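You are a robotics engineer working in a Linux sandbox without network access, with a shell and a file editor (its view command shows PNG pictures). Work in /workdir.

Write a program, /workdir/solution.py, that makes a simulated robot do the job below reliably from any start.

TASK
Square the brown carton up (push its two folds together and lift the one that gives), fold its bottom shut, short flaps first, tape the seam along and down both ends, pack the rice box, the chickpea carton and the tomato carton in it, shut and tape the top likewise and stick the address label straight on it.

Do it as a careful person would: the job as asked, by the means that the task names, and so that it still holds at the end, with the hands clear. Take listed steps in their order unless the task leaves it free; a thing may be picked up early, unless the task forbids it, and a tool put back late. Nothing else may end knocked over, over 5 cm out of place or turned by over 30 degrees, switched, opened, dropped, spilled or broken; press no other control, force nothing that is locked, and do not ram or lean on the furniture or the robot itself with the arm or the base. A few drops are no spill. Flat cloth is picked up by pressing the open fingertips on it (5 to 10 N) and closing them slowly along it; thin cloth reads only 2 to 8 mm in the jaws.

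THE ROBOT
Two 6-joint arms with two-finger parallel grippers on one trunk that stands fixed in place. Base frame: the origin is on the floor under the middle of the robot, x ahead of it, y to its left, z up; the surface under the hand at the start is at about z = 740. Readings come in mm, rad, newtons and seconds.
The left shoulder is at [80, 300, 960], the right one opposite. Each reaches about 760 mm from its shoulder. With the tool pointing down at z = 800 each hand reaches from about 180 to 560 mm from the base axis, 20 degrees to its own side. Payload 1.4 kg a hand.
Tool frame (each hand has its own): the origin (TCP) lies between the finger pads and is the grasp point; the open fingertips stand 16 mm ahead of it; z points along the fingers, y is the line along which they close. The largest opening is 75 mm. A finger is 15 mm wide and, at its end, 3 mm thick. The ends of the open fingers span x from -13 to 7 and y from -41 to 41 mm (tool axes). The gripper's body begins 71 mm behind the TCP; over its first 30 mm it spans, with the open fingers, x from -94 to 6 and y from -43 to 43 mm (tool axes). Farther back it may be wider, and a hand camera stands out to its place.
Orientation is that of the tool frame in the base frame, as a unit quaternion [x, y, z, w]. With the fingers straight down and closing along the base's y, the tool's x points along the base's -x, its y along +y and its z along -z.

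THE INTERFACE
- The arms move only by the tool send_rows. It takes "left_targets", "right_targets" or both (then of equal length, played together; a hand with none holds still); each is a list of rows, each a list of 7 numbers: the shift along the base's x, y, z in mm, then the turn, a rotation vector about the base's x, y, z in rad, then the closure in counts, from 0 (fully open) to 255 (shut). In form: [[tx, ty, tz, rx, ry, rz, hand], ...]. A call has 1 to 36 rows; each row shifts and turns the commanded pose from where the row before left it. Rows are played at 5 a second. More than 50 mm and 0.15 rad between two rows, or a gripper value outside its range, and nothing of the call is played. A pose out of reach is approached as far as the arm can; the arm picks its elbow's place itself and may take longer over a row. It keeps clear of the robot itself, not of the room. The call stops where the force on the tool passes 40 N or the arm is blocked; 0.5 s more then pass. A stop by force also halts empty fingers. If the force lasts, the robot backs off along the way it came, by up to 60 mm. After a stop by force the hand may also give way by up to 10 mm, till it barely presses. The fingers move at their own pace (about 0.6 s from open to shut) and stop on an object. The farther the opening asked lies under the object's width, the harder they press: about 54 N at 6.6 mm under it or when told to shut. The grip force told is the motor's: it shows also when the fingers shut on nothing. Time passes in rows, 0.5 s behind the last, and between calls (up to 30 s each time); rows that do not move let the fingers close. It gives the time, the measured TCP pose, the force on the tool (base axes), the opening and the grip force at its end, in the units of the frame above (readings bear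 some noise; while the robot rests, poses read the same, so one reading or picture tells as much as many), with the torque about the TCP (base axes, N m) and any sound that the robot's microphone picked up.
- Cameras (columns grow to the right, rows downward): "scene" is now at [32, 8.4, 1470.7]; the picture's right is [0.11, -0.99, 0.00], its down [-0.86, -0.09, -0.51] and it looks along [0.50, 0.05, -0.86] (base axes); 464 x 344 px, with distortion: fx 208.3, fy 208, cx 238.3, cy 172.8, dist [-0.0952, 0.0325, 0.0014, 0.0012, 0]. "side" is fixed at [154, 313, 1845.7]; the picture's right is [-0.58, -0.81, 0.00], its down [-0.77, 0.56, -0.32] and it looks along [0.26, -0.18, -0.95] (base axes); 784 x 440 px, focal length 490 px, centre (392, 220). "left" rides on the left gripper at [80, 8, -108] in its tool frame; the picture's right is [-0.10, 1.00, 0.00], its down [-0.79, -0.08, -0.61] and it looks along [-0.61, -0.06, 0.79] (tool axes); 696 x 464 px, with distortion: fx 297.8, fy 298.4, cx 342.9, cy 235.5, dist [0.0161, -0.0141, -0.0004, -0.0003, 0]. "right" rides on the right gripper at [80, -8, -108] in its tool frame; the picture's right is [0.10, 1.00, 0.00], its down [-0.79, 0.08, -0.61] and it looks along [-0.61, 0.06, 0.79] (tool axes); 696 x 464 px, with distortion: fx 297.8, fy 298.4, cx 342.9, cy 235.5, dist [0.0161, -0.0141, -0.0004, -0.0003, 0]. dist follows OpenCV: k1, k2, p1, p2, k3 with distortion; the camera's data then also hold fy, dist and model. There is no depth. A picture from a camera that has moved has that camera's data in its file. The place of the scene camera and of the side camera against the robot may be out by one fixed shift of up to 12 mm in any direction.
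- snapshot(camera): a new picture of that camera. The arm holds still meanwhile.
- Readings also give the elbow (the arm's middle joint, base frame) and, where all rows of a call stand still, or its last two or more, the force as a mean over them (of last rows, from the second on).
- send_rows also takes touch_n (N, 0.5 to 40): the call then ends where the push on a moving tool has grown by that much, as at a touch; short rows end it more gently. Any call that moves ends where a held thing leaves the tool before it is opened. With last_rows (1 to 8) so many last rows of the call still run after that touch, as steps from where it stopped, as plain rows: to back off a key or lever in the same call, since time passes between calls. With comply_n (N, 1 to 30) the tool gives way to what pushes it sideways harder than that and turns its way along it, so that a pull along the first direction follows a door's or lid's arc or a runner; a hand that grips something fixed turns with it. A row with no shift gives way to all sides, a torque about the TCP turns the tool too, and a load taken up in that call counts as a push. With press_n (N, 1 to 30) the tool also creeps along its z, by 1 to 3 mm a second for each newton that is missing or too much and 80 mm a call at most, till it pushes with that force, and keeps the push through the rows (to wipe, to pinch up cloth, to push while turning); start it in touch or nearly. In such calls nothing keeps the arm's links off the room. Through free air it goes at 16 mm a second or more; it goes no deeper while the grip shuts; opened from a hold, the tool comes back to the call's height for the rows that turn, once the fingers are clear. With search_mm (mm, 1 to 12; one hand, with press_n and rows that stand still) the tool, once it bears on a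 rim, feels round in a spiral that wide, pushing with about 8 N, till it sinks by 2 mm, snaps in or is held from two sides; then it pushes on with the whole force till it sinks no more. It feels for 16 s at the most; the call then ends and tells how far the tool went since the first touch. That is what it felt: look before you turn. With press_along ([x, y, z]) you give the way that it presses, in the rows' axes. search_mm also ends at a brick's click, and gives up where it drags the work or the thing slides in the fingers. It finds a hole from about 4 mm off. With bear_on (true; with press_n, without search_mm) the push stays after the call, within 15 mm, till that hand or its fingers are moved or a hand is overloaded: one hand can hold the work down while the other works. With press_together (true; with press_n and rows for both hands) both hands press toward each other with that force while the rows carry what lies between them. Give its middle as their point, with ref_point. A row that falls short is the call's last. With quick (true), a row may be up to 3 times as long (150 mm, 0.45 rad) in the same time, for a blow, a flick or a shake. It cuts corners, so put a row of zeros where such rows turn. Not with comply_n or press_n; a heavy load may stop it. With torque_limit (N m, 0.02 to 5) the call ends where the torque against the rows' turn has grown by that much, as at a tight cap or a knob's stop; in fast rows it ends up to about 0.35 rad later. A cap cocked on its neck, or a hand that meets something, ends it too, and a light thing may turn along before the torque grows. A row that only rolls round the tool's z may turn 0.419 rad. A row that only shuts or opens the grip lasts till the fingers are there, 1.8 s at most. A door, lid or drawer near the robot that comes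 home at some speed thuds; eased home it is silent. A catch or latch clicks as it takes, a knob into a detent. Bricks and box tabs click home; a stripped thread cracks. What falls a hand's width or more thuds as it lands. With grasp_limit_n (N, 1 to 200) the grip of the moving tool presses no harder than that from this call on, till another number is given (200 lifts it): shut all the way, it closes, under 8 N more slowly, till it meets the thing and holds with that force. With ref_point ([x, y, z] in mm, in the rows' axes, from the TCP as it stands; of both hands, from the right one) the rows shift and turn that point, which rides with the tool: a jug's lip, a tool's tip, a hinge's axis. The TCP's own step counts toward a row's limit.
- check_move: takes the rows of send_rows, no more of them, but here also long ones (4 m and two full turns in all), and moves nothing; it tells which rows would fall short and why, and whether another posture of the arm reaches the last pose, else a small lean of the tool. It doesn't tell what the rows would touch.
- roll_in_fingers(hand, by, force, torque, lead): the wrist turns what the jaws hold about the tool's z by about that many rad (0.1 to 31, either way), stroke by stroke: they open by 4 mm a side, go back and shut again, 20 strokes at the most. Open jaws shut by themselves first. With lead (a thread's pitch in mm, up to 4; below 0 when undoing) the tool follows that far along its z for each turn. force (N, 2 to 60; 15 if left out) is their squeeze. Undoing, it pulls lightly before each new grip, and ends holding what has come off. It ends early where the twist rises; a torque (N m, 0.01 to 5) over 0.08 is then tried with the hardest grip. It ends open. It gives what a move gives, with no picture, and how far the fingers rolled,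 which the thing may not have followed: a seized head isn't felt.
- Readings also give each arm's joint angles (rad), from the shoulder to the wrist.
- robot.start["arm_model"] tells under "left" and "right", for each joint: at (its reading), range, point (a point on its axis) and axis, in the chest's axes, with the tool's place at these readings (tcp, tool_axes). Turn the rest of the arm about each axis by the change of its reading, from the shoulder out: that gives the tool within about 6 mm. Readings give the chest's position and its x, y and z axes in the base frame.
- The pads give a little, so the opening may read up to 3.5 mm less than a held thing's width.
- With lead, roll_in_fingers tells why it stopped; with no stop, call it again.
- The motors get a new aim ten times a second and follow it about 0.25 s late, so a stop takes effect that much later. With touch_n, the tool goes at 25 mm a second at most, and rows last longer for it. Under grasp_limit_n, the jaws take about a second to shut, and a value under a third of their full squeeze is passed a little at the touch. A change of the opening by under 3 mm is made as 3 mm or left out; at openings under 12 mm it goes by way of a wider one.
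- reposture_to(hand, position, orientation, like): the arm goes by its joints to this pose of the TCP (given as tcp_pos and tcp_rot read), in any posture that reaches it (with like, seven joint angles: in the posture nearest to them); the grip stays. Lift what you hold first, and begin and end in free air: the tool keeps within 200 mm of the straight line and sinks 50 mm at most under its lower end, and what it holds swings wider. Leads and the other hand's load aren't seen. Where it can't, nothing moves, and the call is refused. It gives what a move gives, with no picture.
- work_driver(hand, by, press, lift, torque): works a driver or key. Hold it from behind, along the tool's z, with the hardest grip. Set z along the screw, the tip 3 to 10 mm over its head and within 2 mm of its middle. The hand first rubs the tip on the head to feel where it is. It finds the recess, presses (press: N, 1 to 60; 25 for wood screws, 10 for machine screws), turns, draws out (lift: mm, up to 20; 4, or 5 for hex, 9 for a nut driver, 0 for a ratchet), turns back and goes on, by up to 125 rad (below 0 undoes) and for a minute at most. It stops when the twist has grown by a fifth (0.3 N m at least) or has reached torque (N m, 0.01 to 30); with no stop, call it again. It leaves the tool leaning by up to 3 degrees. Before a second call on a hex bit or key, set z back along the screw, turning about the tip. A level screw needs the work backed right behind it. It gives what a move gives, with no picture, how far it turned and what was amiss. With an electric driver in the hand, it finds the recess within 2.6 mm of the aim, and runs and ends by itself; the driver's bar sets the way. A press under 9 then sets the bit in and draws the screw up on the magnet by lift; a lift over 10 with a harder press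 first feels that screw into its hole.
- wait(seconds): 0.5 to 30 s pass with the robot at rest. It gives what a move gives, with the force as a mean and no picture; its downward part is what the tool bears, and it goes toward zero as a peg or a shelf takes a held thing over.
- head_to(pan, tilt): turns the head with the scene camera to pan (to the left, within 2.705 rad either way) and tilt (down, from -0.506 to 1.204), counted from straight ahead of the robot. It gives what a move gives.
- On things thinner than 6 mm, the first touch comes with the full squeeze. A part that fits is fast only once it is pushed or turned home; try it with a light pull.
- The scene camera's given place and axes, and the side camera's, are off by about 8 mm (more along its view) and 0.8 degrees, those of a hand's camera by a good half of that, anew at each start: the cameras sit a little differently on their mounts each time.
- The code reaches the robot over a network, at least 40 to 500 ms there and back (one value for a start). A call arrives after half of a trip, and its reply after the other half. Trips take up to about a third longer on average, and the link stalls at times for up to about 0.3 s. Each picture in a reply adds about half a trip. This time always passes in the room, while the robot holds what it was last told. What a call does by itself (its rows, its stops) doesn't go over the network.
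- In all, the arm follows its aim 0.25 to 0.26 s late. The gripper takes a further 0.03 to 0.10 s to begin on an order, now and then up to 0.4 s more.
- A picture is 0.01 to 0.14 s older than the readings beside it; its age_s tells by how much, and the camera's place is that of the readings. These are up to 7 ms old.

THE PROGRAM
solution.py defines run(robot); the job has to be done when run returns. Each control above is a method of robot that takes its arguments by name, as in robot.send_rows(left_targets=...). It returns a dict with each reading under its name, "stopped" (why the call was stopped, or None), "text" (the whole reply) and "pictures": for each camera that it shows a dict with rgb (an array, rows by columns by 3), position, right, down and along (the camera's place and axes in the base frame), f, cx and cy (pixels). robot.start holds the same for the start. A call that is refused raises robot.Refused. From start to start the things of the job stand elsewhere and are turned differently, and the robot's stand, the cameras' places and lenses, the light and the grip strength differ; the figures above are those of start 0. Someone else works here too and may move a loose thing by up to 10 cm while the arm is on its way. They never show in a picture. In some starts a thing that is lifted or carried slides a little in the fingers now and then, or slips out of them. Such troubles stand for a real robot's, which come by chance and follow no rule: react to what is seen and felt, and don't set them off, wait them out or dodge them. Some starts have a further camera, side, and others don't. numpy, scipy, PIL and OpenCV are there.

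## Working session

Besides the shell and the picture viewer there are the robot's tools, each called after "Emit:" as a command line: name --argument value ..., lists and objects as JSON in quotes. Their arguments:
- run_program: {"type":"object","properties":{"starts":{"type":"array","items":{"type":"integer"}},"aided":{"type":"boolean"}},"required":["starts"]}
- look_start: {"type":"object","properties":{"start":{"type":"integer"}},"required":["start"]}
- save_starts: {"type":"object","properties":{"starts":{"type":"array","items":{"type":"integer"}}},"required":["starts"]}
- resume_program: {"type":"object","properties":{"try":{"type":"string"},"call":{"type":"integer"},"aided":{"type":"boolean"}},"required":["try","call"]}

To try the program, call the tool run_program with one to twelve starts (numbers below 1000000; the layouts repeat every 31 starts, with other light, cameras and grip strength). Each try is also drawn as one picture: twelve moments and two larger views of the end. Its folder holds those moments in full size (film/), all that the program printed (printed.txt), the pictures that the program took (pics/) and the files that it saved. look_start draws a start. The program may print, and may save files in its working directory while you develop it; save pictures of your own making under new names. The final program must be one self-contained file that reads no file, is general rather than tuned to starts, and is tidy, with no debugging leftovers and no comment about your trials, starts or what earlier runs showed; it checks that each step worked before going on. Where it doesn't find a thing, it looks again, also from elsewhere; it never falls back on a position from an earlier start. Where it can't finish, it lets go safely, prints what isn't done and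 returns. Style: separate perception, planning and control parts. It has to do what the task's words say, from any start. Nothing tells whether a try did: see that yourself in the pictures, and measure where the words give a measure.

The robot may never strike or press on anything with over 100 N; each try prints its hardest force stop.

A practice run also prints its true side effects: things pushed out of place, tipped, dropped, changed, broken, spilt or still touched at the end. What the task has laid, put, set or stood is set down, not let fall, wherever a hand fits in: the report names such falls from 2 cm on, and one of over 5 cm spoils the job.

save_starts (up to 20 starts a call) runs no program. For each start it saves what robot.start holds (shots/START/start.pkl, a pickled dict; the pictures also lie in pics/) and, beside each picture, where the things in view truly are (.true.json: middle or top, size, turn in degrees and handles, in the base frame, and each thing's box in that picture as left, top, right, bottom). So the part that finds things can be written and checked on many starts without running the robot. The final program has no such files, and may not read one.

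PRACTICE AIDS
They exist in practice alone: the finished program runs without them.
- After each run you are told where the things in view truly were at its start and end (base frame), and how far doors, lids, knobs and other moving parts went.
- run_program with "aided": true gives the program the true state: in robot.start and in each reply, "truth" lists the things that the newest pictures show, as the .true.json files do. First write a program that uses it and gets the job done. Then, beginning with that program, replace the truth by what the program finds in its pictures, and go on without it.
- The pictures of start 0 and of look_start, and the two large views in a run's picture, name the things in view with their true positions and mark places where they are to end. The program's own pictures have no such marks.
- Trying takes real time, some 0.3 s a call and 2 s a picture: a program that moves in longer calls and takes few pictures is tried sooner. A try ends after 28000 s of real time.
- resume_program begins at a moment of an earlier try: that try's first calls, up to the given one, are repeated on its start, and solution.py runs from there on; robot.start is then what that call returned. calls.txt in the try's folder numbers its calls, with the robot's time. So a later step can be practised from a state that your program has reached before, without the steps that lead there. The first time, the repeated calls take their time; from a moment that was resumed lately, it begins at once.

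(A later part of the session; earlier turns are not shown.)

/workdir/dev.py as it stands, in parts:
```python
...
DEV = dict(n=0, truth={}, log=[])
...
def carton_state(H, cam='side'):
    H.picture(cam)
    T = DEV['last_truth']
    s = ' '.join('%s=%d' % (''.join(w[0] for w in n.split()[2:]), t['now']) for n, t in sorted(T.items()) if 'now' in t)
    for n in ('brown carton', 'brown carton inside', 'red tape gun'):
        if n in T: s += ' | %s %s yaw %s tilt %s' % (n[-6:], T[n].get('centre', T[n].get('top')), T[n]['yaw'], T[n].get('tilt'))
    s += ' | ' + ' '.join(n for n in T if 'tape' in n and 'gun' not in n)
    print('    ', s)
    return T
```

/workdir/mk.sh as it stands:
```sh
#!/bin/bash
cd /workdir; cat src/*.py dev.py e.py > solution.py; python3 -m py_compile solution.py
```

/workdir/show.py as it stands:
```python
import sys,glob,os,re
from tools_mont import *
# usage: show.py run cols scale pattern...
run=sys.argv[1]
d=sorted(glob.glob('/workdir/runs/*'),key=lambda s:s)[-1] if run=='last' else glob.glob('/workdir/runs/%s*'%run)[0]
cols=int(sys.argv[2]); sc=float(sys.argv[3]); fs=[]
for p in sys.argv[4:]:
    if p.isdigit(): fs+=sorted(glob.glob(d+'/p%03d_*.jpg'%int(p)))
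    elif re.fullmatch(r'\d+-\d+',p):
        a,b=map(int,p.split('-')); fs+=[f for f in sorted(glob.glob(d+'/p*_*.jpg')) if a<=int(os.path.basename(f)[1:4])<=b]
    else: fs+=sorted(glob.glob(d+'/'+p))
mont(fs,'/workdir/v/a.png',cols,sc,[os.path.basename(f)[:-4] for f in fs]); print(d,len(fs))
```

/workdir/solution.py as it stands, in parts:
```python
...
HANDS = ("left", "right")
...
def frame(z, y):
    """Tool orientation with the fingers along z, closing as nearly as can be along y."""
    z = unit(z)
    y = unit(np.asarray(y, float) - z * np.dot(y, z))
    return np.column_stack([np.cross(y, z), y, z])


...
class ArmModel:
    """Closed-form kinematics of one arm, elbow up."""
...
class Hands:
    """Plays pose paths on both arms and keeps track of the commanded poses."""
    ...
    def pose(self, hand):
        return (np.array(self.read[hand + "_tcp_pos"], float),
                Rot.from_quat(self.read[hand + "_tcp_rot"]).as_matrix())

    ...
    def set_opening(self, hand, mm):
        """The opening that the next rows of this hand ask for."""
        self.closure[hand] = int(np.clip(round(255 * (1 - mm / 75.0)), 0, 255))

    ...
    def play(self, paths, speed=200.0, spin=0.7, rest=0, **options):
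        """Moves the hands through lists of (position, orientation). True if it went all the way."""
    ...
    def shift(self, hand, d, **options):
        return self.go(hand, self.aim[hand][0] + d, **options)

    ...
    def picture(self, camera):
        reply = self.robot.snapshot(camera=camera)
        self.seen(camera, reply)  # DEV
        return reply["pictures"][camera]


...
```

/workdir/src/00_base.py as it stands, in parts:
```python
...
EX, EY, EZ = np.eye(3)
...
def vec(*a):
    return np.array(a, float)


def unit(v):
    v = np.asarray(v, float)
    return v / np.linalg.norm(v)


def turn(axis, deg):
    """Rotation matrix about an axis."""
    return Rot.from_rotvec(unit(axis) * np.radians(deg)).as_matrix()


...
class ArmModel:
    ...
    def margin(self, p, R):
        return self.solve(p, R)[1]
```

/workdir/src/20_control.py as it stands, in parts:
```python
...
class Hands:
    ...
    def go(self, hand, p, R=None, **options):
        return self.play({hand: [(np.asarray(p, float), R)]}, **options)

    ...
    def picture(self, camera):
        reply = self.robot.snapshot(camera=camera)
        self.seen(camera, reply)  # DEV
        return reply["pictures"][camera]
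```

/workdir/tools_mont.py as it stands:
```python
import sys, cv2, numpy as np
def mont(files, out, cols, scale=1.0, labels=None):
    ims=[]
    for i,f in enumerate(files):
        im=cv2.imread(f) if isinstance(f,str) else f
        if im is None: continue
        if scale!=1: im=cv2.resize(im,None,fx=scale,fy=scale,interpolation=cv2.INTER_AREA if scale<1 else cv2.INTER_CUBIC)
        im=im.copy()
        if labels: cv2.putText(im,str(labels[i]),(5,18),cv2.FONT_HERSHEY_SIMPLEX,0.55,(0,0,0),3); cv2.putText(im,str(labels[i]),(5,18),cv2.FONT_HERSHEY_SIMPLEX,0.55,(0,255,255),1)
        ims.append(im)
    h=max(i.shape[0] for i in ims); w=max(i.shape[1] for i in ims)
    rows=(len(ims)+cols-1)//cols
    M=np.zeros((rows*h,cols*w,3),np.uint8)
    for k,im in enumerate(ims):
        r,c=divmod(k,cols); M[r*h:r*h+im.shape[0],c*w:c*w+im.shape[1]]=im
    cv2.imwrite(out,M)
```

View /workdir/v/a.png

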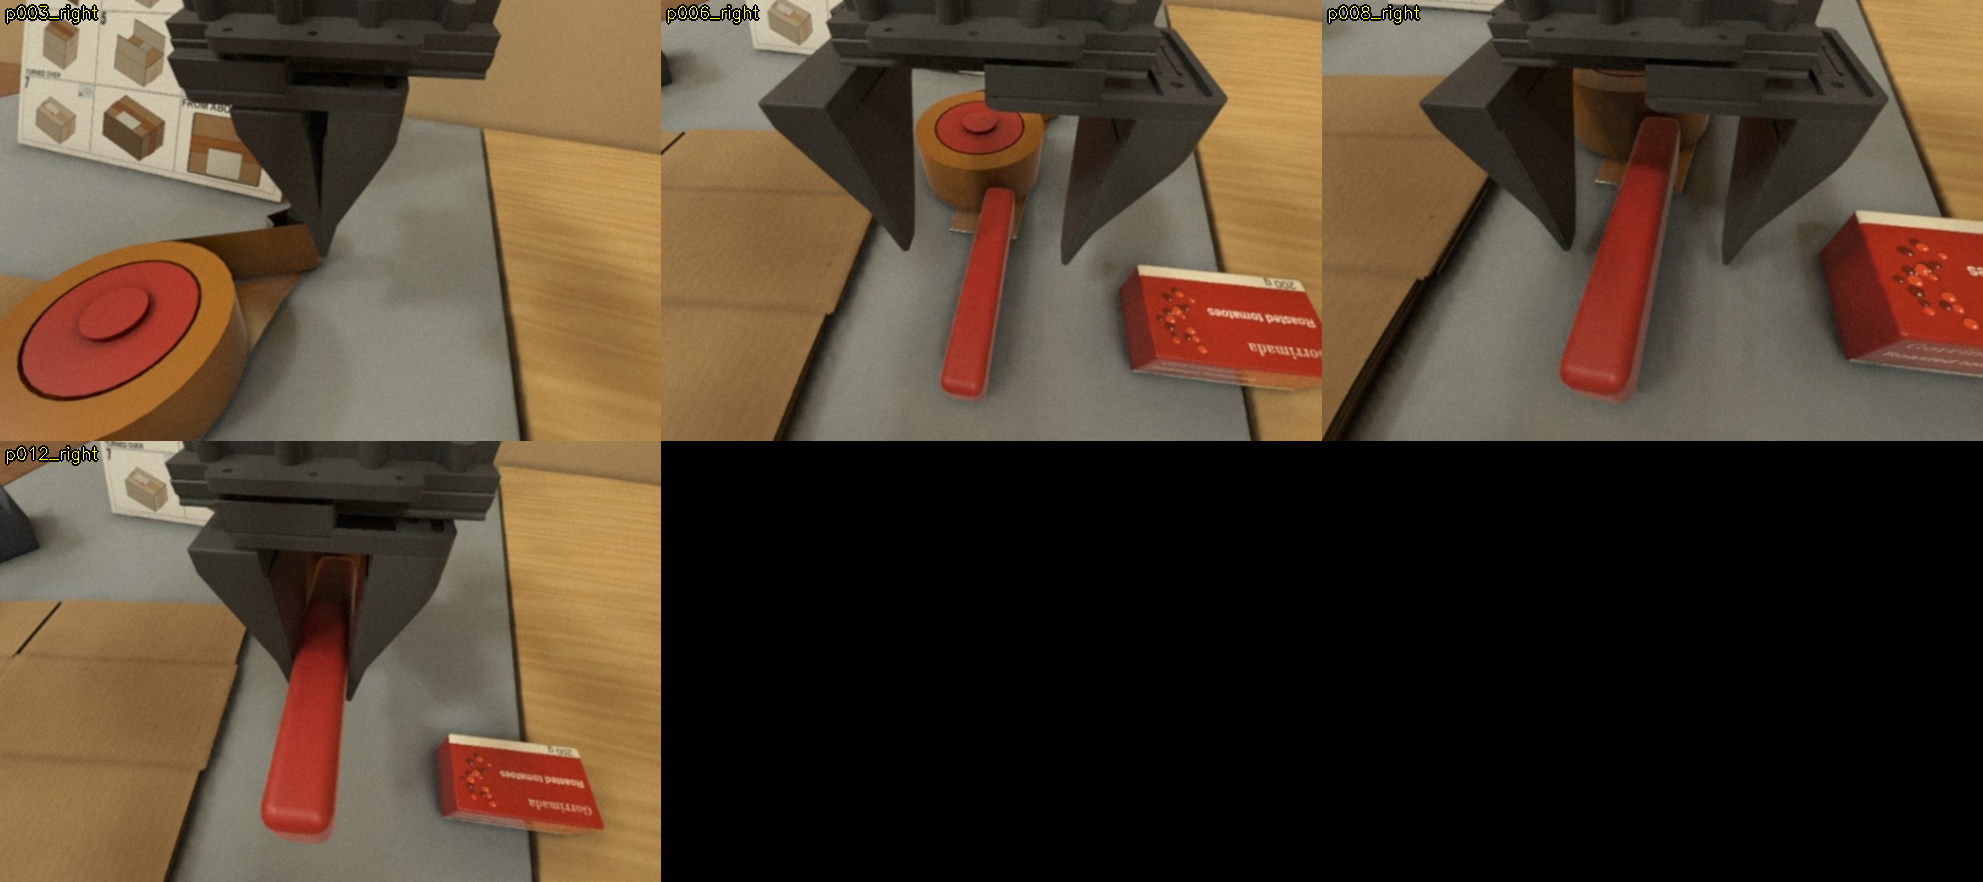

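```bash
cd /workdir; python3 show.py last 3 0.95 'p*_left.jpg' 26
```

```text
/workdir/runs/005_start0 8
```

View /workdir/v/a.png

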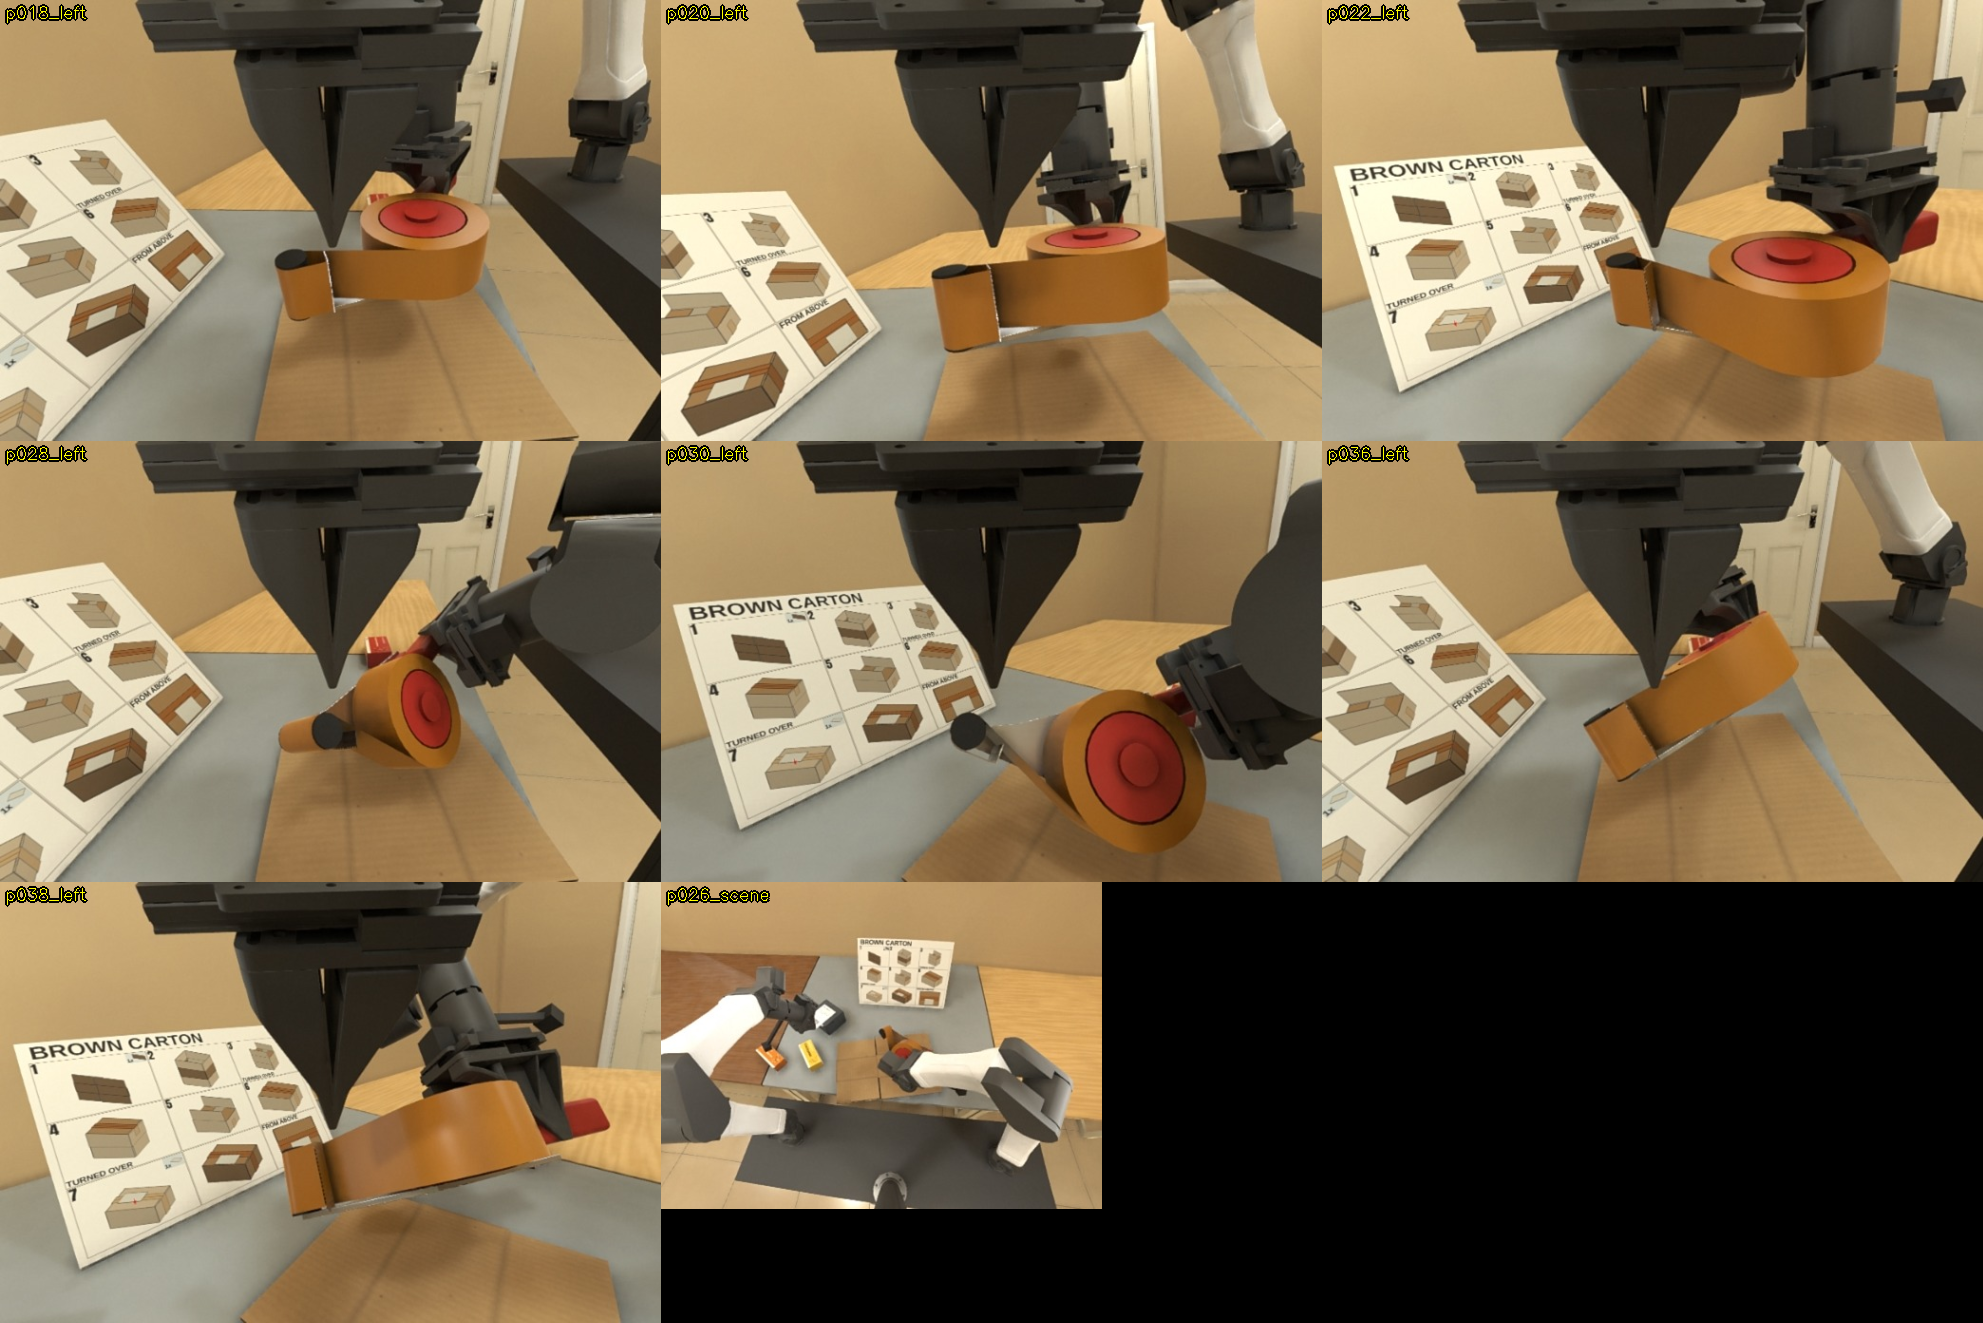

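```bash
cd /workdir; cat > src/05_camera.py <<'E'


# ---------------------------------------------------------------- perception: cameras

class View:
    """One picture with its camera's place and lens."""

    def __init__(self, pic):
        self.rgb = np.ascontiguousarray(pic["rgb"])
        self.origin = np.array(pic["position"], float)
        self.axes = Rot.from_matrix(np.column_stack([pic["right"], pic["down"], pic["along"]])).as_matrix()
        self.K = np.array([[pic["f"], 0, pic["cx"]], [0, pic.get("fy", pic["f"]), pic["cy"]], [0, 0, 1.0]])
        self.dist = np.array(pic.get("dist", np.zeros(5)), float)

    def project(self, points):
        """Pixels of base-frame points (any leading shape)."""
        c = (np.asarray(points, float) - self.origin) @ self.axes
        depth = np.maximum(c[..., 2], 1e-3)
        x, y = np.clip(c[..., 0] / depth, -2.2, 2.2), np.clip(c[..., 1] / depth, -2.2, 2.2)
        k1, k2, p1, p2, k3 = self.dist
        r2 = x * x + y * y
        gain = 1 + r2 * (k1 + r2 * (k2 + r2 * k3))
        u = x * gain + 2 * p1 * x * y + p2 * (r2 + 2 * x * x)
        v = y * gain + p1 * (r2 + 2 * y * y) + 2 * p2 * x * y
        return np.stack([self.K[0, 0] * u + self.K[0, 2], self.K[1, 1] * v + self.K[1, 2]], -1)

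    def rays(self, pixels):
        pixels = np.asarray(pixels, float)
        n = cv2.undistortPoints(pixels.reshape(-1, 1, 2), self.K, self.dist).reshape(-1, 2)
        return (np.column_stack([n, np.ones(len(n))]) @ self.axes.T).reshape(pixels.shape[:-1] + (3,))

    def on_plane(self, pixels, height, normal=EZ):
        """Where the pixels' rays meet the plane normal . p = height."""
        d = self.rays(pixels)
        return self.origin + d * ((height - self.origin @ normal) / (d @ normal))[..., None]

    def sample(self, points, image=None):
        """The picture's values at a grid of base-frame points."""
        uv = self.project(points).astype(np.float32)
        return cv2.remap(self.rgb if image is None else image, uv[..., 0], uv[..., 1], cv2.INTER_LINEAR)


def grid(origin, row_step, column_step, rows, columns):
    r, c = np.mgrid[:rows, :columns]
    return np.asarray(origin, float) + r[..., None] * row_step + c[..., None] * column_step
E
cat > lib.py <<'E'
import glob,pickle,json,sys,os
for f in sorted(glob.glob('/workdir/src/*.py')): exec(compile(open(f).read(),f,'exec'))
from tools_mont import mont
np.set_printoptions(precision=1,suppress=True,linewidth=200)
def start(i): return pickle.load(open(f'/workdir/shots/{i}/start.pkl','rb'))
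def truth(i):
    T={}
    for f in glob.glob(f'/workdir/shots/{i}/pics/*.true.json'):
        for t in json.load(open(f))['things']: T[t['name']]=t
    return T
def rundir(run): return sorted(glob.glob('/workdir/runs/*'))[-1] if run=='last' else glob.glob('/workdir/runs/%s*'%run)[0]
def pic(run,n): return pickle.load(open(glob.glob(rundir(run)+'/p%03d_*.pkl'%n)[0],'rb'))
E
cat > t1.py <<'E'
from lib import *
ims=[]
def gunview(V,t,w,flip=False):
    R=turn(EZ,t['yaw']); c=np.array(t['centre'])+vec(0,0,w)
    s=0.4
    G=grid(c-R[:,0]*170+R[:,1]*90,-R[:,1]*s,R[:,0]*s,450,850)
    im=V.sample(G)[:,:,::-1].copy()
    for u in range(-160,170,20):
        x=int((u+170)/s); cv2.line(im,(x,0),(x,449),(255,255,255),1) if u%40==0 else None; cv2.putText(im,str(u),(x+2,12),0,0.4,(0,255,255),1)
    for v in range(-80,90,20):
        y=int((90-v)/s); cv2.line(im,(0,y),(849,y),(255,255,255),1) if v%40==0 else None; cv2.putText(im,str(v),(2,y-2),0,0.4,(0,255,255),1)
    return im
for i in range(31):
    T=truth(i); 
    if 'red tape gun' not in T: continue
    V=View(start(i)['pictures']['side']); t=T['red tape gun']
    print(i,V.origin, end=' | ')
    ims.append(gunview(V,t,25))
mont(ims[:24],'v/a.png',4,0.55)
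E
python3 t1.py
```

```text
0 [ 154.   313.  1845.7] | 1 [ 230.1   23.4 1850.9] | 2 [ 258.2  248.  1868.9] | 3 [ 273.2  230.3 1864.1] | 4 [ 110.4  385.4 2175.4] | 7 [ 224.4   33.4 1840.8] | 8 [ 302.9  156.4 1905.4] | 9 [ 254.6  101.3 1858.2] | 10 [ 710.9  134.2 1789.3] | 11 [ 242.9  182.3 1868.5] | 12 [ 269.1 -230.4 1852.7] | 13 [ 363.2   40.3 1947. ] | 15 [  38.4  343.5 2111.3] | 16 [ 710.2  -58.7 1809.5] | 17 [ 321.5  154.6 1795.2] | 18 [  -7.1  226.6 2138.6] | 19 [ 753.3 -139.3 2196.3] | 20 [ 107.2  182.6 2143.1] | 21 [ 269.9  210.4 1874.1] | 22 [ 244.8  218.3 1883. ] | 24 [  37.4  219.  2148.1] | 25 [ 688.9  -61.3 1840.9] | 26 [  38.5  -33.5 2195.2] | 27 [ 335.9  359.  1824.7] | 29 [ 181.9  200.  1867.3] | 30 [ 411.8   10.5 1910. ] | 
```

View /workdir/v/a.png

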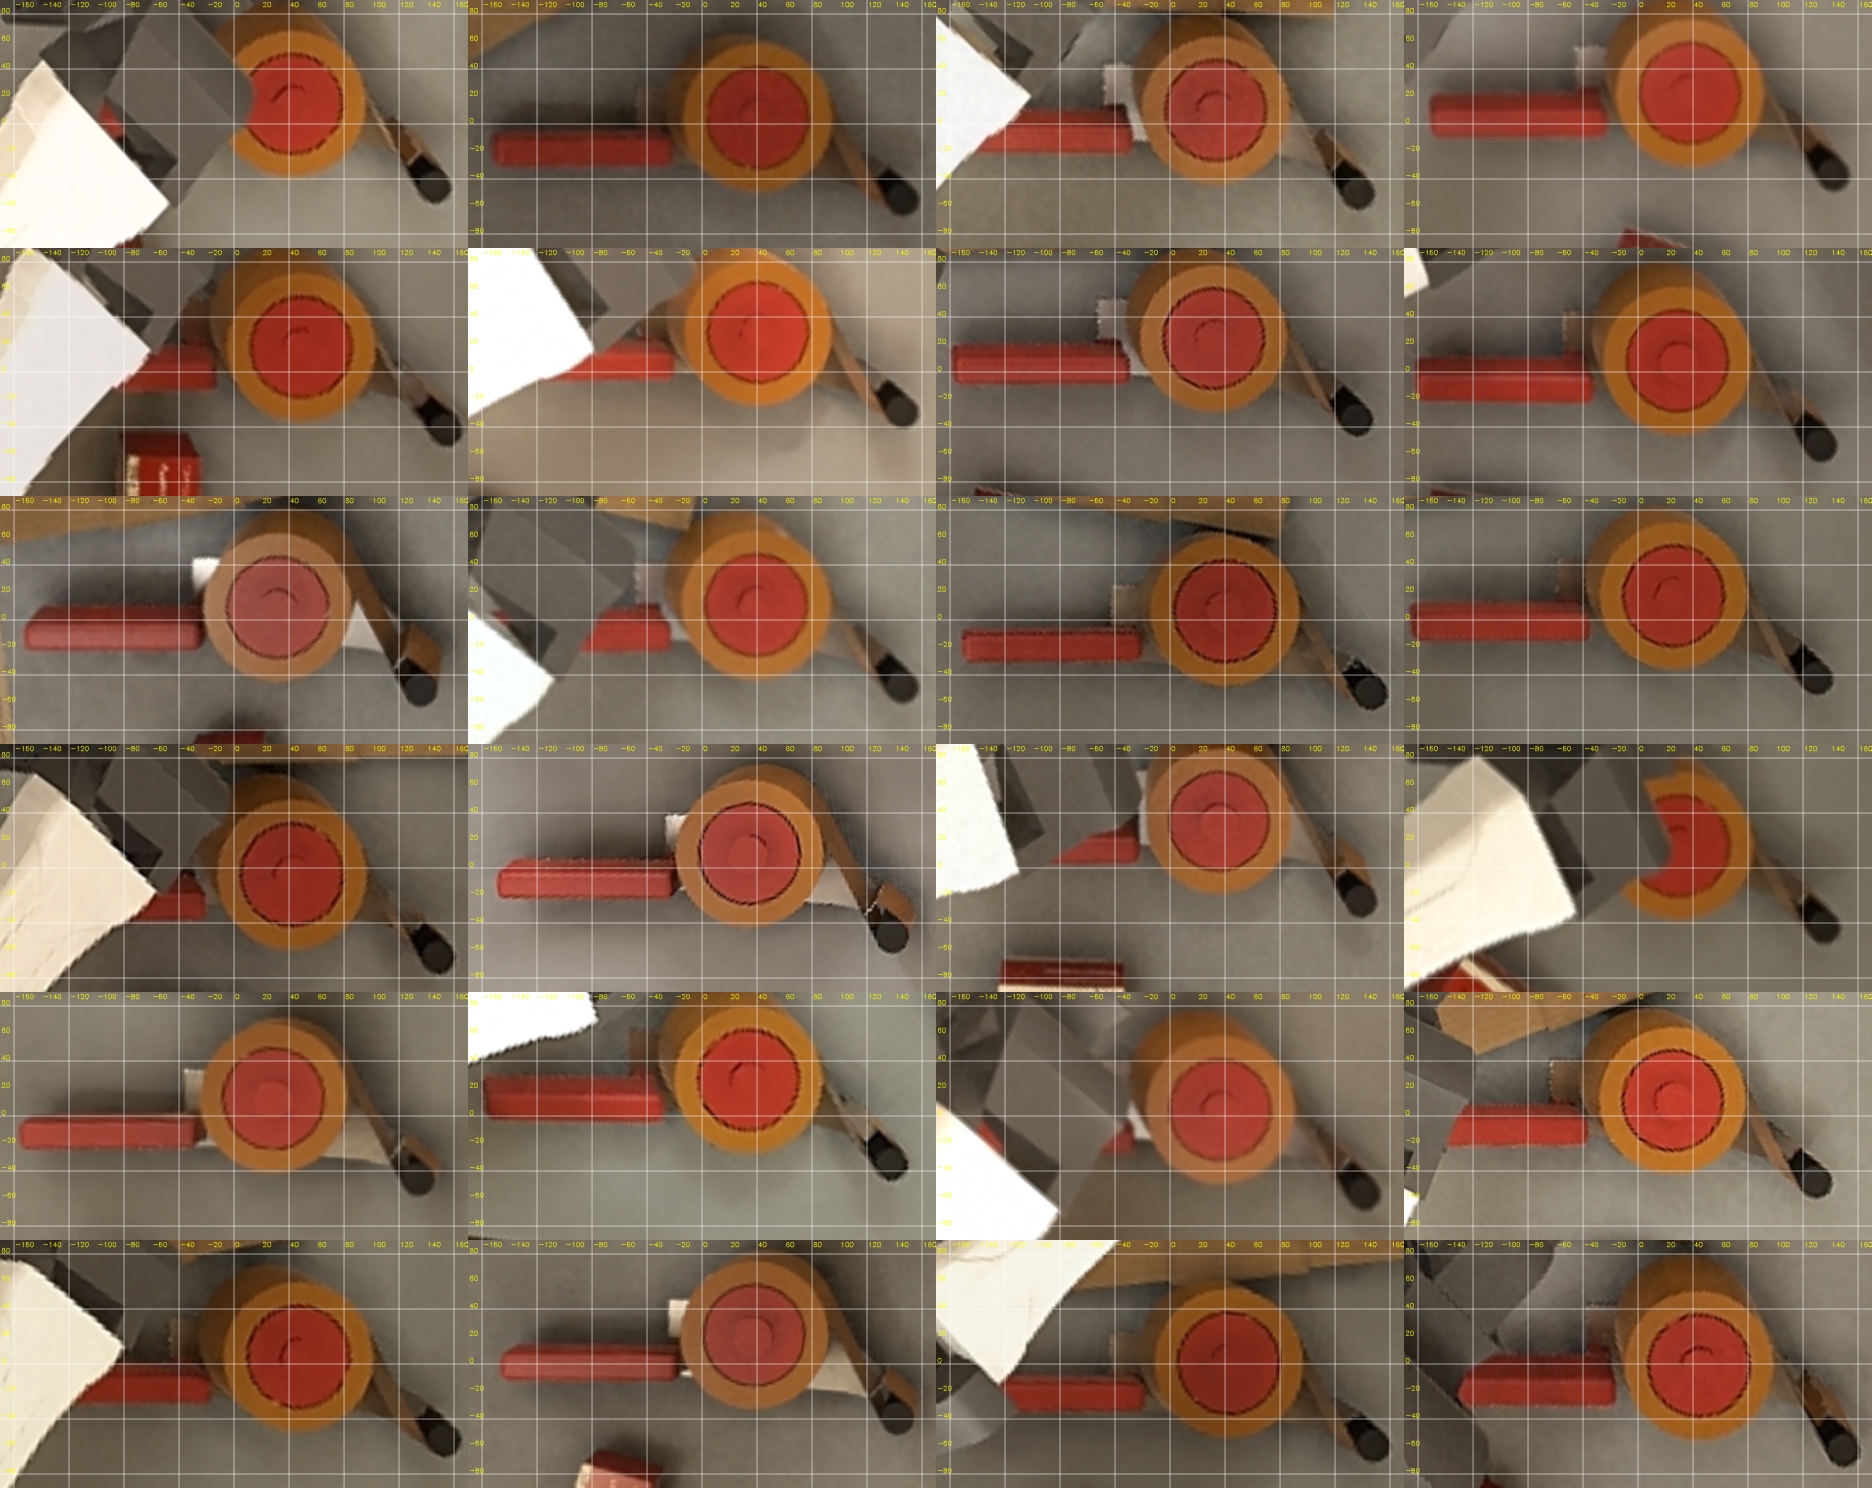

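```bash
cd /workdir
cat > e.py <<'E'
def tool_at(R, local, point):
    return (np.asarray(point,float) - R @ np.asarray(local,float), R)
def run(robot):
    H=Hands(robot)
    T={t['name']:t for t in robot.start['truth']}
    c=np.array(T['brown carton']['centre']); c[2]=740; yaw=T['brown carton']['yaw']
    a=-turn(EZ,yaw)[:,0]; b=np.cross(a,EZ)
    RL=turn(b,-30)@frame(-EZ,a); RR=turn(b,20)@frame(-EZ,a)
    print(RL[:,2],RR[:,2])
    tl=vec(-3,0,16); tr=vec(-3,-37.5,16)
    H.set_opening('left',0); H.set_opening('right',75)
    pl=c+a*135; pr=c-a*302
    H.play({'left':[tool_at(RL,tl,pl+EZ*150),tool_at(RL,tl,pl+EZ*20)],'right':[tool_at(RR,tr,pr+EZ*150),tool_at(RR,tr,pr+EZ*20)]})
    H.picture('left'); H.picture('right')
    z={}
    for h in HANDS:
        H.shift(h,-EZ*35,touch_n=3)
        z[h]=H.pose(h)[0][2]
        H.shift(h,EZ*3)
    pl[2]=(H.aim['left'][0]+RL@tl)[2]; pr[2]=(H.aim['right'][0]+RR@tr)[2]
    print(pl,pr)
    H.play({'left':[tool_at(RL,tl,pl-a*14)],'right':[tool_at(RR,tr,pr+a*14)]},speed=30,rest=2)
    H.picture('left'); H.picture('right');carton_state(H)
    hinge=c-a*120; hinge[2]=pr[2]
    for th in (5,12,25,45,70,90,105):
        r=170-3
        t=np.radians(th)
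        H.play({'right':[tool_at(RR,tr,hinge-a*r*np.cos(t)+EZ*(r*np.sin(t)-th*0.1))]},speed=60,rest=2)
        carton_state(H)
    H.picture('left'); H.picture('right'); H.picture('scene')
    H.shift('right',-a*60+EZ*40,speed=40); carton_state(H)
    H.shift('right',-a*60+EZ*0,speed=40); carton_state(H)
    H.shift('left',a*30+EZ*100); carton_state(H); H.picture('scene')
E
./mk.sh
```

```text
(no output)
```

Emit:
run_program --starts '[25]' --aided true

```text
start 25: the program ran to its end; ended at 32 s after 35 calls; force stops 1, the hardest at 40 N; side effects: none; picture: runs/006_start25/film.png
truly, at the start (base frame, mm): brown carton middle [415.0, 57.0, 742.0], turned -90.0 degrees; rice box middle [338.0, 437.0, 760.0], turned 72.0 degrees; brown carton inside top [370.0, 57.0, 828.0], turned -90.0 degrees; chickpea carton middle [383.0, 301.0, 761.0], turned 18.0 degrees; tomato carton middle [363.0, -470.0, 759.0], turned -106.0 degrees; address label middle [520.0, 308.0, 815.0], turned -90.0 degrees; brown carton back bottom flap middle [321.0, -112.0, 752.0], turned to 0.0 degrees (shut 90.0, open 0.0); brown carton front bottom flap middle [321.0, 57.0, 742.0], turned to 0.0 degrees (shut 90.0, open 0.0); brown carton back wall middle [415.0, -112.0, 752.0], turned to 178.0 degrees (shut 90.0, open 0.0); brown carton left bottom flap middle [325.0, 93.0, 749.0], turned to 0.0 degrees (shut 90.0, open 0.0); brown carton left wall middle [415.0, 93.0, 749.0], turned to 2.0 degrees (shut 90.0, open 0.0); brown carton back top flap middle [509.0, -112.0, 752.0], turned to 0.0 degrees (shut 90.0, open 0.0); brown carton front top flap middle [509.0, 57.0, 742.0], turned to 0.0 degrees (shut 90.0, open 0.0); label feeder middle [546.0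, 307.0, 777.0], turned -90.0 degrees; brown carton left top flap middle [505.0, 93.0, 749.0], turned to 0.0 degrees (shut 90.0, open 0.0); red tape gun middle [444.0, -327.0, 769.0], turned 0.0 degrees
truly, at the end (base frame, mm): brown carton middle [415.0, 57.0, 742.0], turned -90.0 degrees; rice box middle [338.0, 437.0, 760.0], turned 72.0 degrees; brown carton inside top [370.0, 57.0, 828.0], turned -90.0 degrees; chickpea carton middle [383.0, 301.0, 761.0], turned 18.0 degrees; tomato carton middle [363.0, -470.0, 759.0], turned -106.0 degrees; address label middle [520.0, 307.0, 815.0], turned -90.0 degrees; brown carton left wall middle [415.0, 93.0, 749.0], turned to 2.0 degrees (shut 90.0, open 0.0); label feeder middle [546.0, 307.0, 777.0], turned -90.0 degrees; brown carton left bottom flap middle [325.0, 93.0, 749.0], turned to 0.0 degrees (shut 90.0, open 0.0); brown carton left top flap middle [505.0, 93.0, 749.0], turned to 0.0 degrees (shut 90.0, open 0.0); brown carton back wall middle [415.0, -112.0, 752.0], turned to 178.0 degrees (shut 90.0, open 0.0); brown carton front bottom flap middle [321.0, 57.0, 742.0], turned to 0.0 degrees (shut 90.0, open 0.0); brown carton front top flap middle [509.0, 57.0, 742.0], turned to 0.0 degrees (shut 90.0, open 0.0); brown carton back bottom flap middle [321.0, -112.0, 752.0], turned to 0.0 degrees (shut 90.0, open 0.0); brown carton back top flap middle [509.0, -112.0, 752.0], turned to 0.0 degrees (shut 90.0, open 0.0); red tape gun middle [443.0, -327.0, 769.0], turned 0.0 degrees
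truly, parts that move: brown carton back bottom flap turns from 90 (shut) to 0 (open) degrees: 0 at the start, 0 to 0 on the way, 0 at the end; brown carton front bottom flap turns from 90 (shut) to 0 (open) degrees: 0 at the start, 0 to 0 on the way, 0 at the end; brown carton back wall turns from 90 (shut) to 0 (open) degrees: 178 at the start, 178 to 178 on the way, 178 at the end; brown carton left bottom flap turns from 90 (shut) to 0 (open) degrees: 0 at the start, 0 to 0 on the way, 0 at the end; brown carton left wall turns from 90 (shut) to 0 (open) degrees: 2 at the start, 2 to 2 on the way, 2 at the end; brown carton back top flap turns from 90 (shut) to 0 (open) degrees: 0 at the start, 0 to 0 on the way, 0 at the end; brown carton front top flap turns from 90 (shut) to 0 (open) degrees: 0 at the start, 0 to 0 on the way, 0 at the end; brown carton left top flap turns from 90 (shut) to 0 (open) degrees: 0 at the start, 0 to 0 on the way, 0 at the end
 -327.0, 769.0] yaw 0.0 tilt 0 | 
 16 t 15.2 | r [412 -185 858] e[-0. -0.8 0. ] r[0 0 0] F[1 0 -1] o74.9 stops so far: 1, the hardest at 40 N
 17 picture side
     bbf=0 btf=0 bw=178 fbf=0 lbf=0 ltf=0 lw=2 rbf=0 rtf=0 rw=2 | carton [415.0, 57.0, 742.0] yaw -90.0 tilt 0 | inside [370.0, 57.0, 828.0] yaw -90.0 tilt None | 
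 18 t 17.4 | r [412 -151 904] e[-0. -1.7 -2.5] r[0 0 0] F[0 0 -1] o74.9 stops so far: 1, the hardest at 40 N
 19 picture side
     bbf=0 bw=178 fbf=0 ftf=0 lbf=0 ltf=0 lw=2 rbf=0 rw=2 | carton [415.0, 57.0, 742.0] yaw -90.0 tilt 0 | inside [370.0, 57.0, 828.0] yaw -90.0 tilt None | 
 20 t 19.9 | r [412 -90 940] e[0.4 -0.8 0.2] r[0 0 0] F[-1 0 0] o74.9 stops so far: 1, the hardest at 40 N
 21 picture side
     bbf=0 btf=0 bw=178 fbf=0 ftf=0 lbf=0 ltf=0 lw=2 rw=2 | carton [415.0, 57.0, 742.0] yaw -90.0 tilt 0 | inside [370.0, 57.0, 828.0] yaw -90.0 tilt None | 
 22 t 22.2 | r [412 -33 948] e[-0.4 -1. -0. ] r[0 0 0] F[0 -1 0] o74.9 stops so far: 1, the hardest at 40 N
 23 picture side
     bbf=0 btf=0 bw=178 fbf=0 ftf=0 lbf=0 ltf=0 lw=2 rw=2 | carton [415.0, 57.0, 742.0] yaw -90.0 tilt 0 | inside [370.0, 57.0, 828.0] yaw -90.0 tilt None | 
 24 t 24.3 | r [412 10 941] e[1.2 -0.5 1.1] r[0 0 0] F[-1 -1 -1] o74.9 stops so far: 1, the hardest at 40 N
 25 picture side
     bbf=0 btf=0 bw=178 fbf=0 ftf=0 lbf=0 ltf=0 lw=2 rw=2 | carton [415.0, 57.0, 742.0] yaw -90.0 tilt 0 | inside [370.0, 57.0, 828.0] yaw -90.0 tilt None | 
 26 picture left
 27 picture right
 28 picture scene
 29 t 27.9 | r [412 -50 981] e[0.7 -1. -1.3] r[-1 0 0] F[-1 0 0] o74.9 stops so far: 1, the hardest at 40 N
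 30 picture side
     bbf=0 btf=0 bw=178 fbf=0 ftf=0 lbf=0 ltf=0 lw=2 | carton [415.0, 57.0, 742.0] yaw -90.0 tilt 0 | inside [370.0, 57.0, 828.0] yaw -90.0 tilt None | pe gun [443.0, -327.0, 769.0] yaw 0.0 tilt 0 | 
 31 t 30.3 | r [412 -110 981] e[0.7 -1. -0.9] r[-1 0 0] F[2 1 1] o74.9 stops so far: 1, the hardest at 40 N
 32 picture side
     bbf=0 btf=0 bw=178 fbf=0 ftf=0 lbf=0 ltf=0 lw=2 | carton [415.0, 57.0, 742.0] yaw -90.0 tilt 0 | inside [370.0, 57.0, 828.0] yaw -90.0 tilt None | pe gun [443.0, -327.0, 769.0] yaw 0.0 tilt 0 | 
 33 t 31.8 | l [412 216 890] e[2.1 -0.5 -2.1] r[0 1 0] F[1 0 -1] o0.0 stops so far: 1, the hardest at 40 N
 34 picture side
     bbf=0 btf=0 bw=178 fbf=0 ftf=0 lbf=0 ltf=0 lw=2 | carton [415.0, 57.0, 742.0] yaw -90.0 tilt 0 | inside [370.0, 57.0, 828.0] yaw -90.0 tilt None | pe gun [443.0, -327.0, 769.0] yaw 0.0 tilt 0 | 
 35 picture scene
```

```bash
cd /workdir; head -16 runs/006*/printed.txt | cut -c1-250; python3 show.py last 3 0.8 2 3 9 10 11
```

```text
[ 0.  -0.5 -0.9] [-0.   0.3 -0.9]
 1 t 2.9 | l [412 199 788] e[0. 0. 0.] r[0 0 0] F[0 0 0] o0.0 | r [413 -214 797] e[0. 0. 0.] r[0 0 0] F[0 0 0] o74.9 stops so far: 1, the hardest at 40 N ; stopped in row 10 (left hand): the force on the tool passed its limit at 40 N (the readings ar
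  2 picture left
  3 picture right
 4 t 4.4 | l [412 199 787] e[0. 0. 0.] r[0 0 0] F[1 0 2] o0.0 stops so far: 1, the hardest at 40 N ; stopped in row 1 (left hand): the force on the tool changed by as much as was asked; the commanded pose now lies on the row's line, as far along as t
 5 t 5.3 | l [412 199 790] e[0.5 1.2 -0.5] r[0 0 0] F[0 -1 0] o0.0 stops so far: 1, the hardest at 40 N
 6 t 6.7 | r [412 -212 787] e[0. 0. 0.] r[0 0 0] F[0 -1 0] o74.9 stops so far: 1, the hardest at 40 N ; stopped in row 1 (right hand): the force on the tool changed by as much as was asked; the commanded pose now lies on the row's line, as far along 
 7 t 7.6 | r [412 -212 790] e[-0.2 0. -0.7] r[0 0 0] F[0 0 -2] o74.9 stops so far: 1, the hardest at 40 N
[415.  192.  775.8] [ 415.  -245.   762.3]
 8 t 9.2 | l [412 186 790] e[0.1 1.3 -1.1] r[0 0 0] F[0 -1 0] o0.0 | r [412 -201 790] e[1.3 -1.6 0.8] r[0 0 0] F[0 0 0] o74.9 stops so far: 1, the hardest at 40 N
  9 picture left
 10 picture right
 11 picture side
     bbf=0 btf=0 bw=178 lbf=0 ltf=0 lw=2 rbf=0 rtf=0 rw=2 | carton [415.0, 57.0, 742.0] yaw -90.0 tilt 0 | inside [370.0, 57.0, 828.0] yaw -90.0 tilt None | pe gun [443.0, -327.0, 769.0] yaw 0.0 tilt 0 | 
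 12 t 11.3 | r [412 -200 804] e[-0.1 -1.2 -0.3] r[0 0 0] F[0 0 0] o74.9 stops so far: 1, the hardest at 40 N
 13 picture side
/workdir/runs/006_start25 5
```

View /workdir/v/a.png

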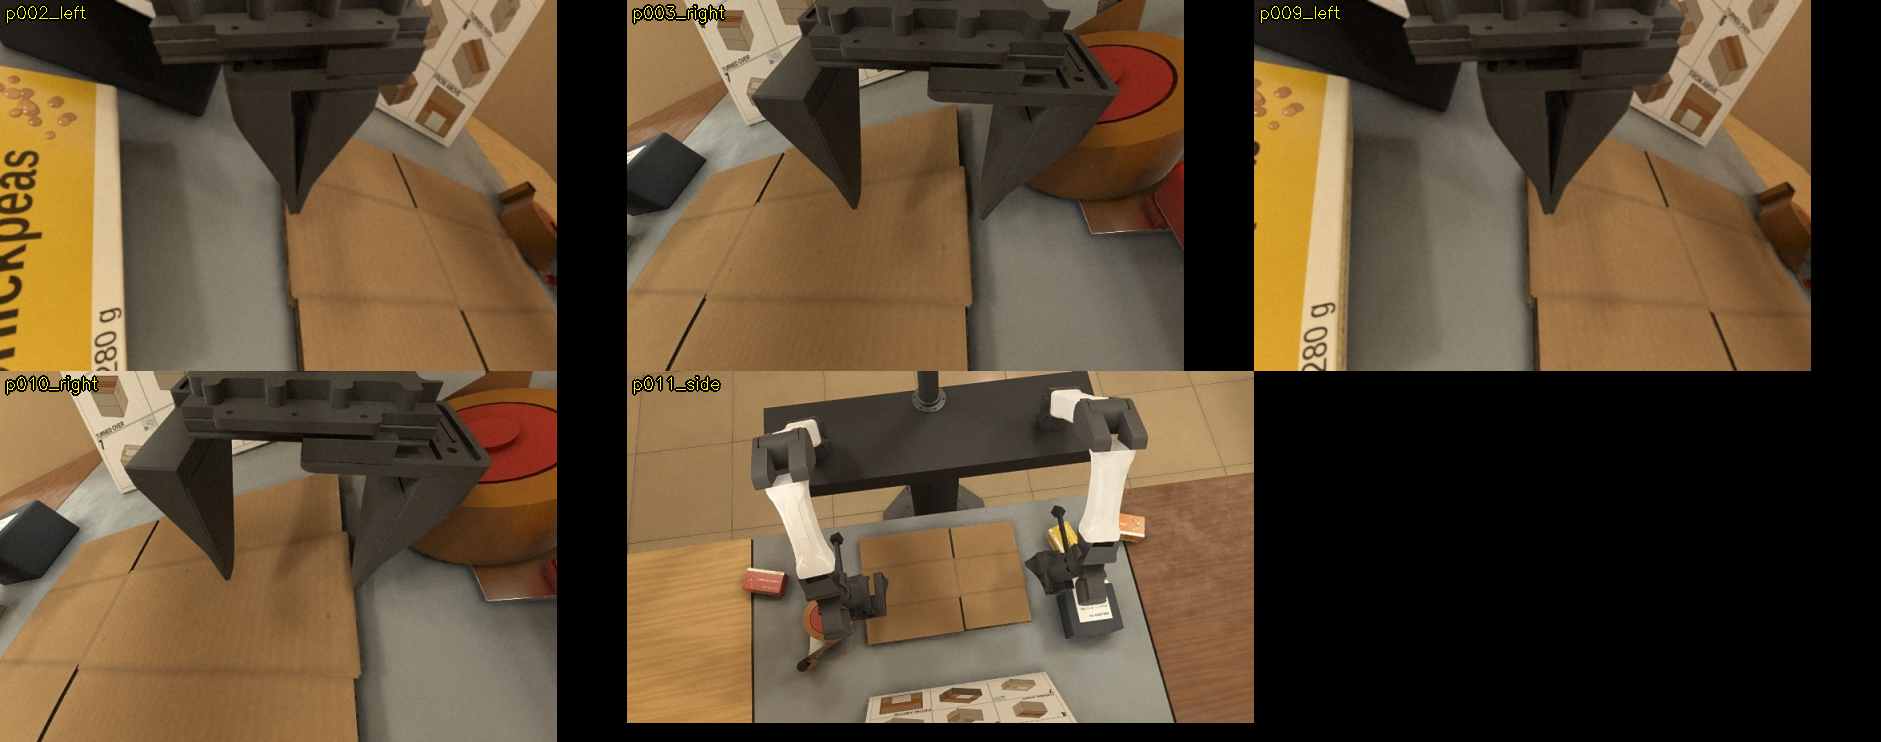

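```bash
cd /workdir; cat > e.py <<'E'
def run(robot):
    H=Hands(robot)
    H.go('left',[300,420,950])
    robot.head_to(pan=-0.3,tilt=0.55); DEV['n']+=1
    cam=np.array(H.picture('scene')['position'])
    H.go('right',[400,-60,1050],frame([0.6,0.5,-0.5],[-0.5,0.6,0]))
    z=unit([0.45,0.85,0.25]); p=vec(400,20,1250)
    view=unit(p-z*90-cam); view=unit(view-z*(view@z))
    for op in (75,0):
        H.set_opening('right',op)
        for y in (view,np.cross(z,view),-view,np.cross(view,z)):
            R=frame(z,y); pp=p+R[:,0]*44
            m=H.model['right'].margin(pp,R); print(m)
            if m>0.02:
                H.go('right',p+frame(z,[-1,0.5,0])[:,0]*44,frame(z,[-1,0.5,0]))
                H.go('right',pp,R); H.picture('scene')
E
./mk.sh; sed -i "s/extra = \[l for l in o\['text'\].split('\\\\n') if not l.startswith((/extra = [l for l in o['text'].split('\\\\n') if not l.startswith(('stops so far', /" dev.py; grep -n "extra =" dev.py; ./mk.sh
```

```text
10:    extra = [l for l in o['text'].split('\n') if not l.startswith(('stops so far', 'clock', 'left_', 'right_', 'chest', 'head pan')) and 'joints allow' not in l]
```

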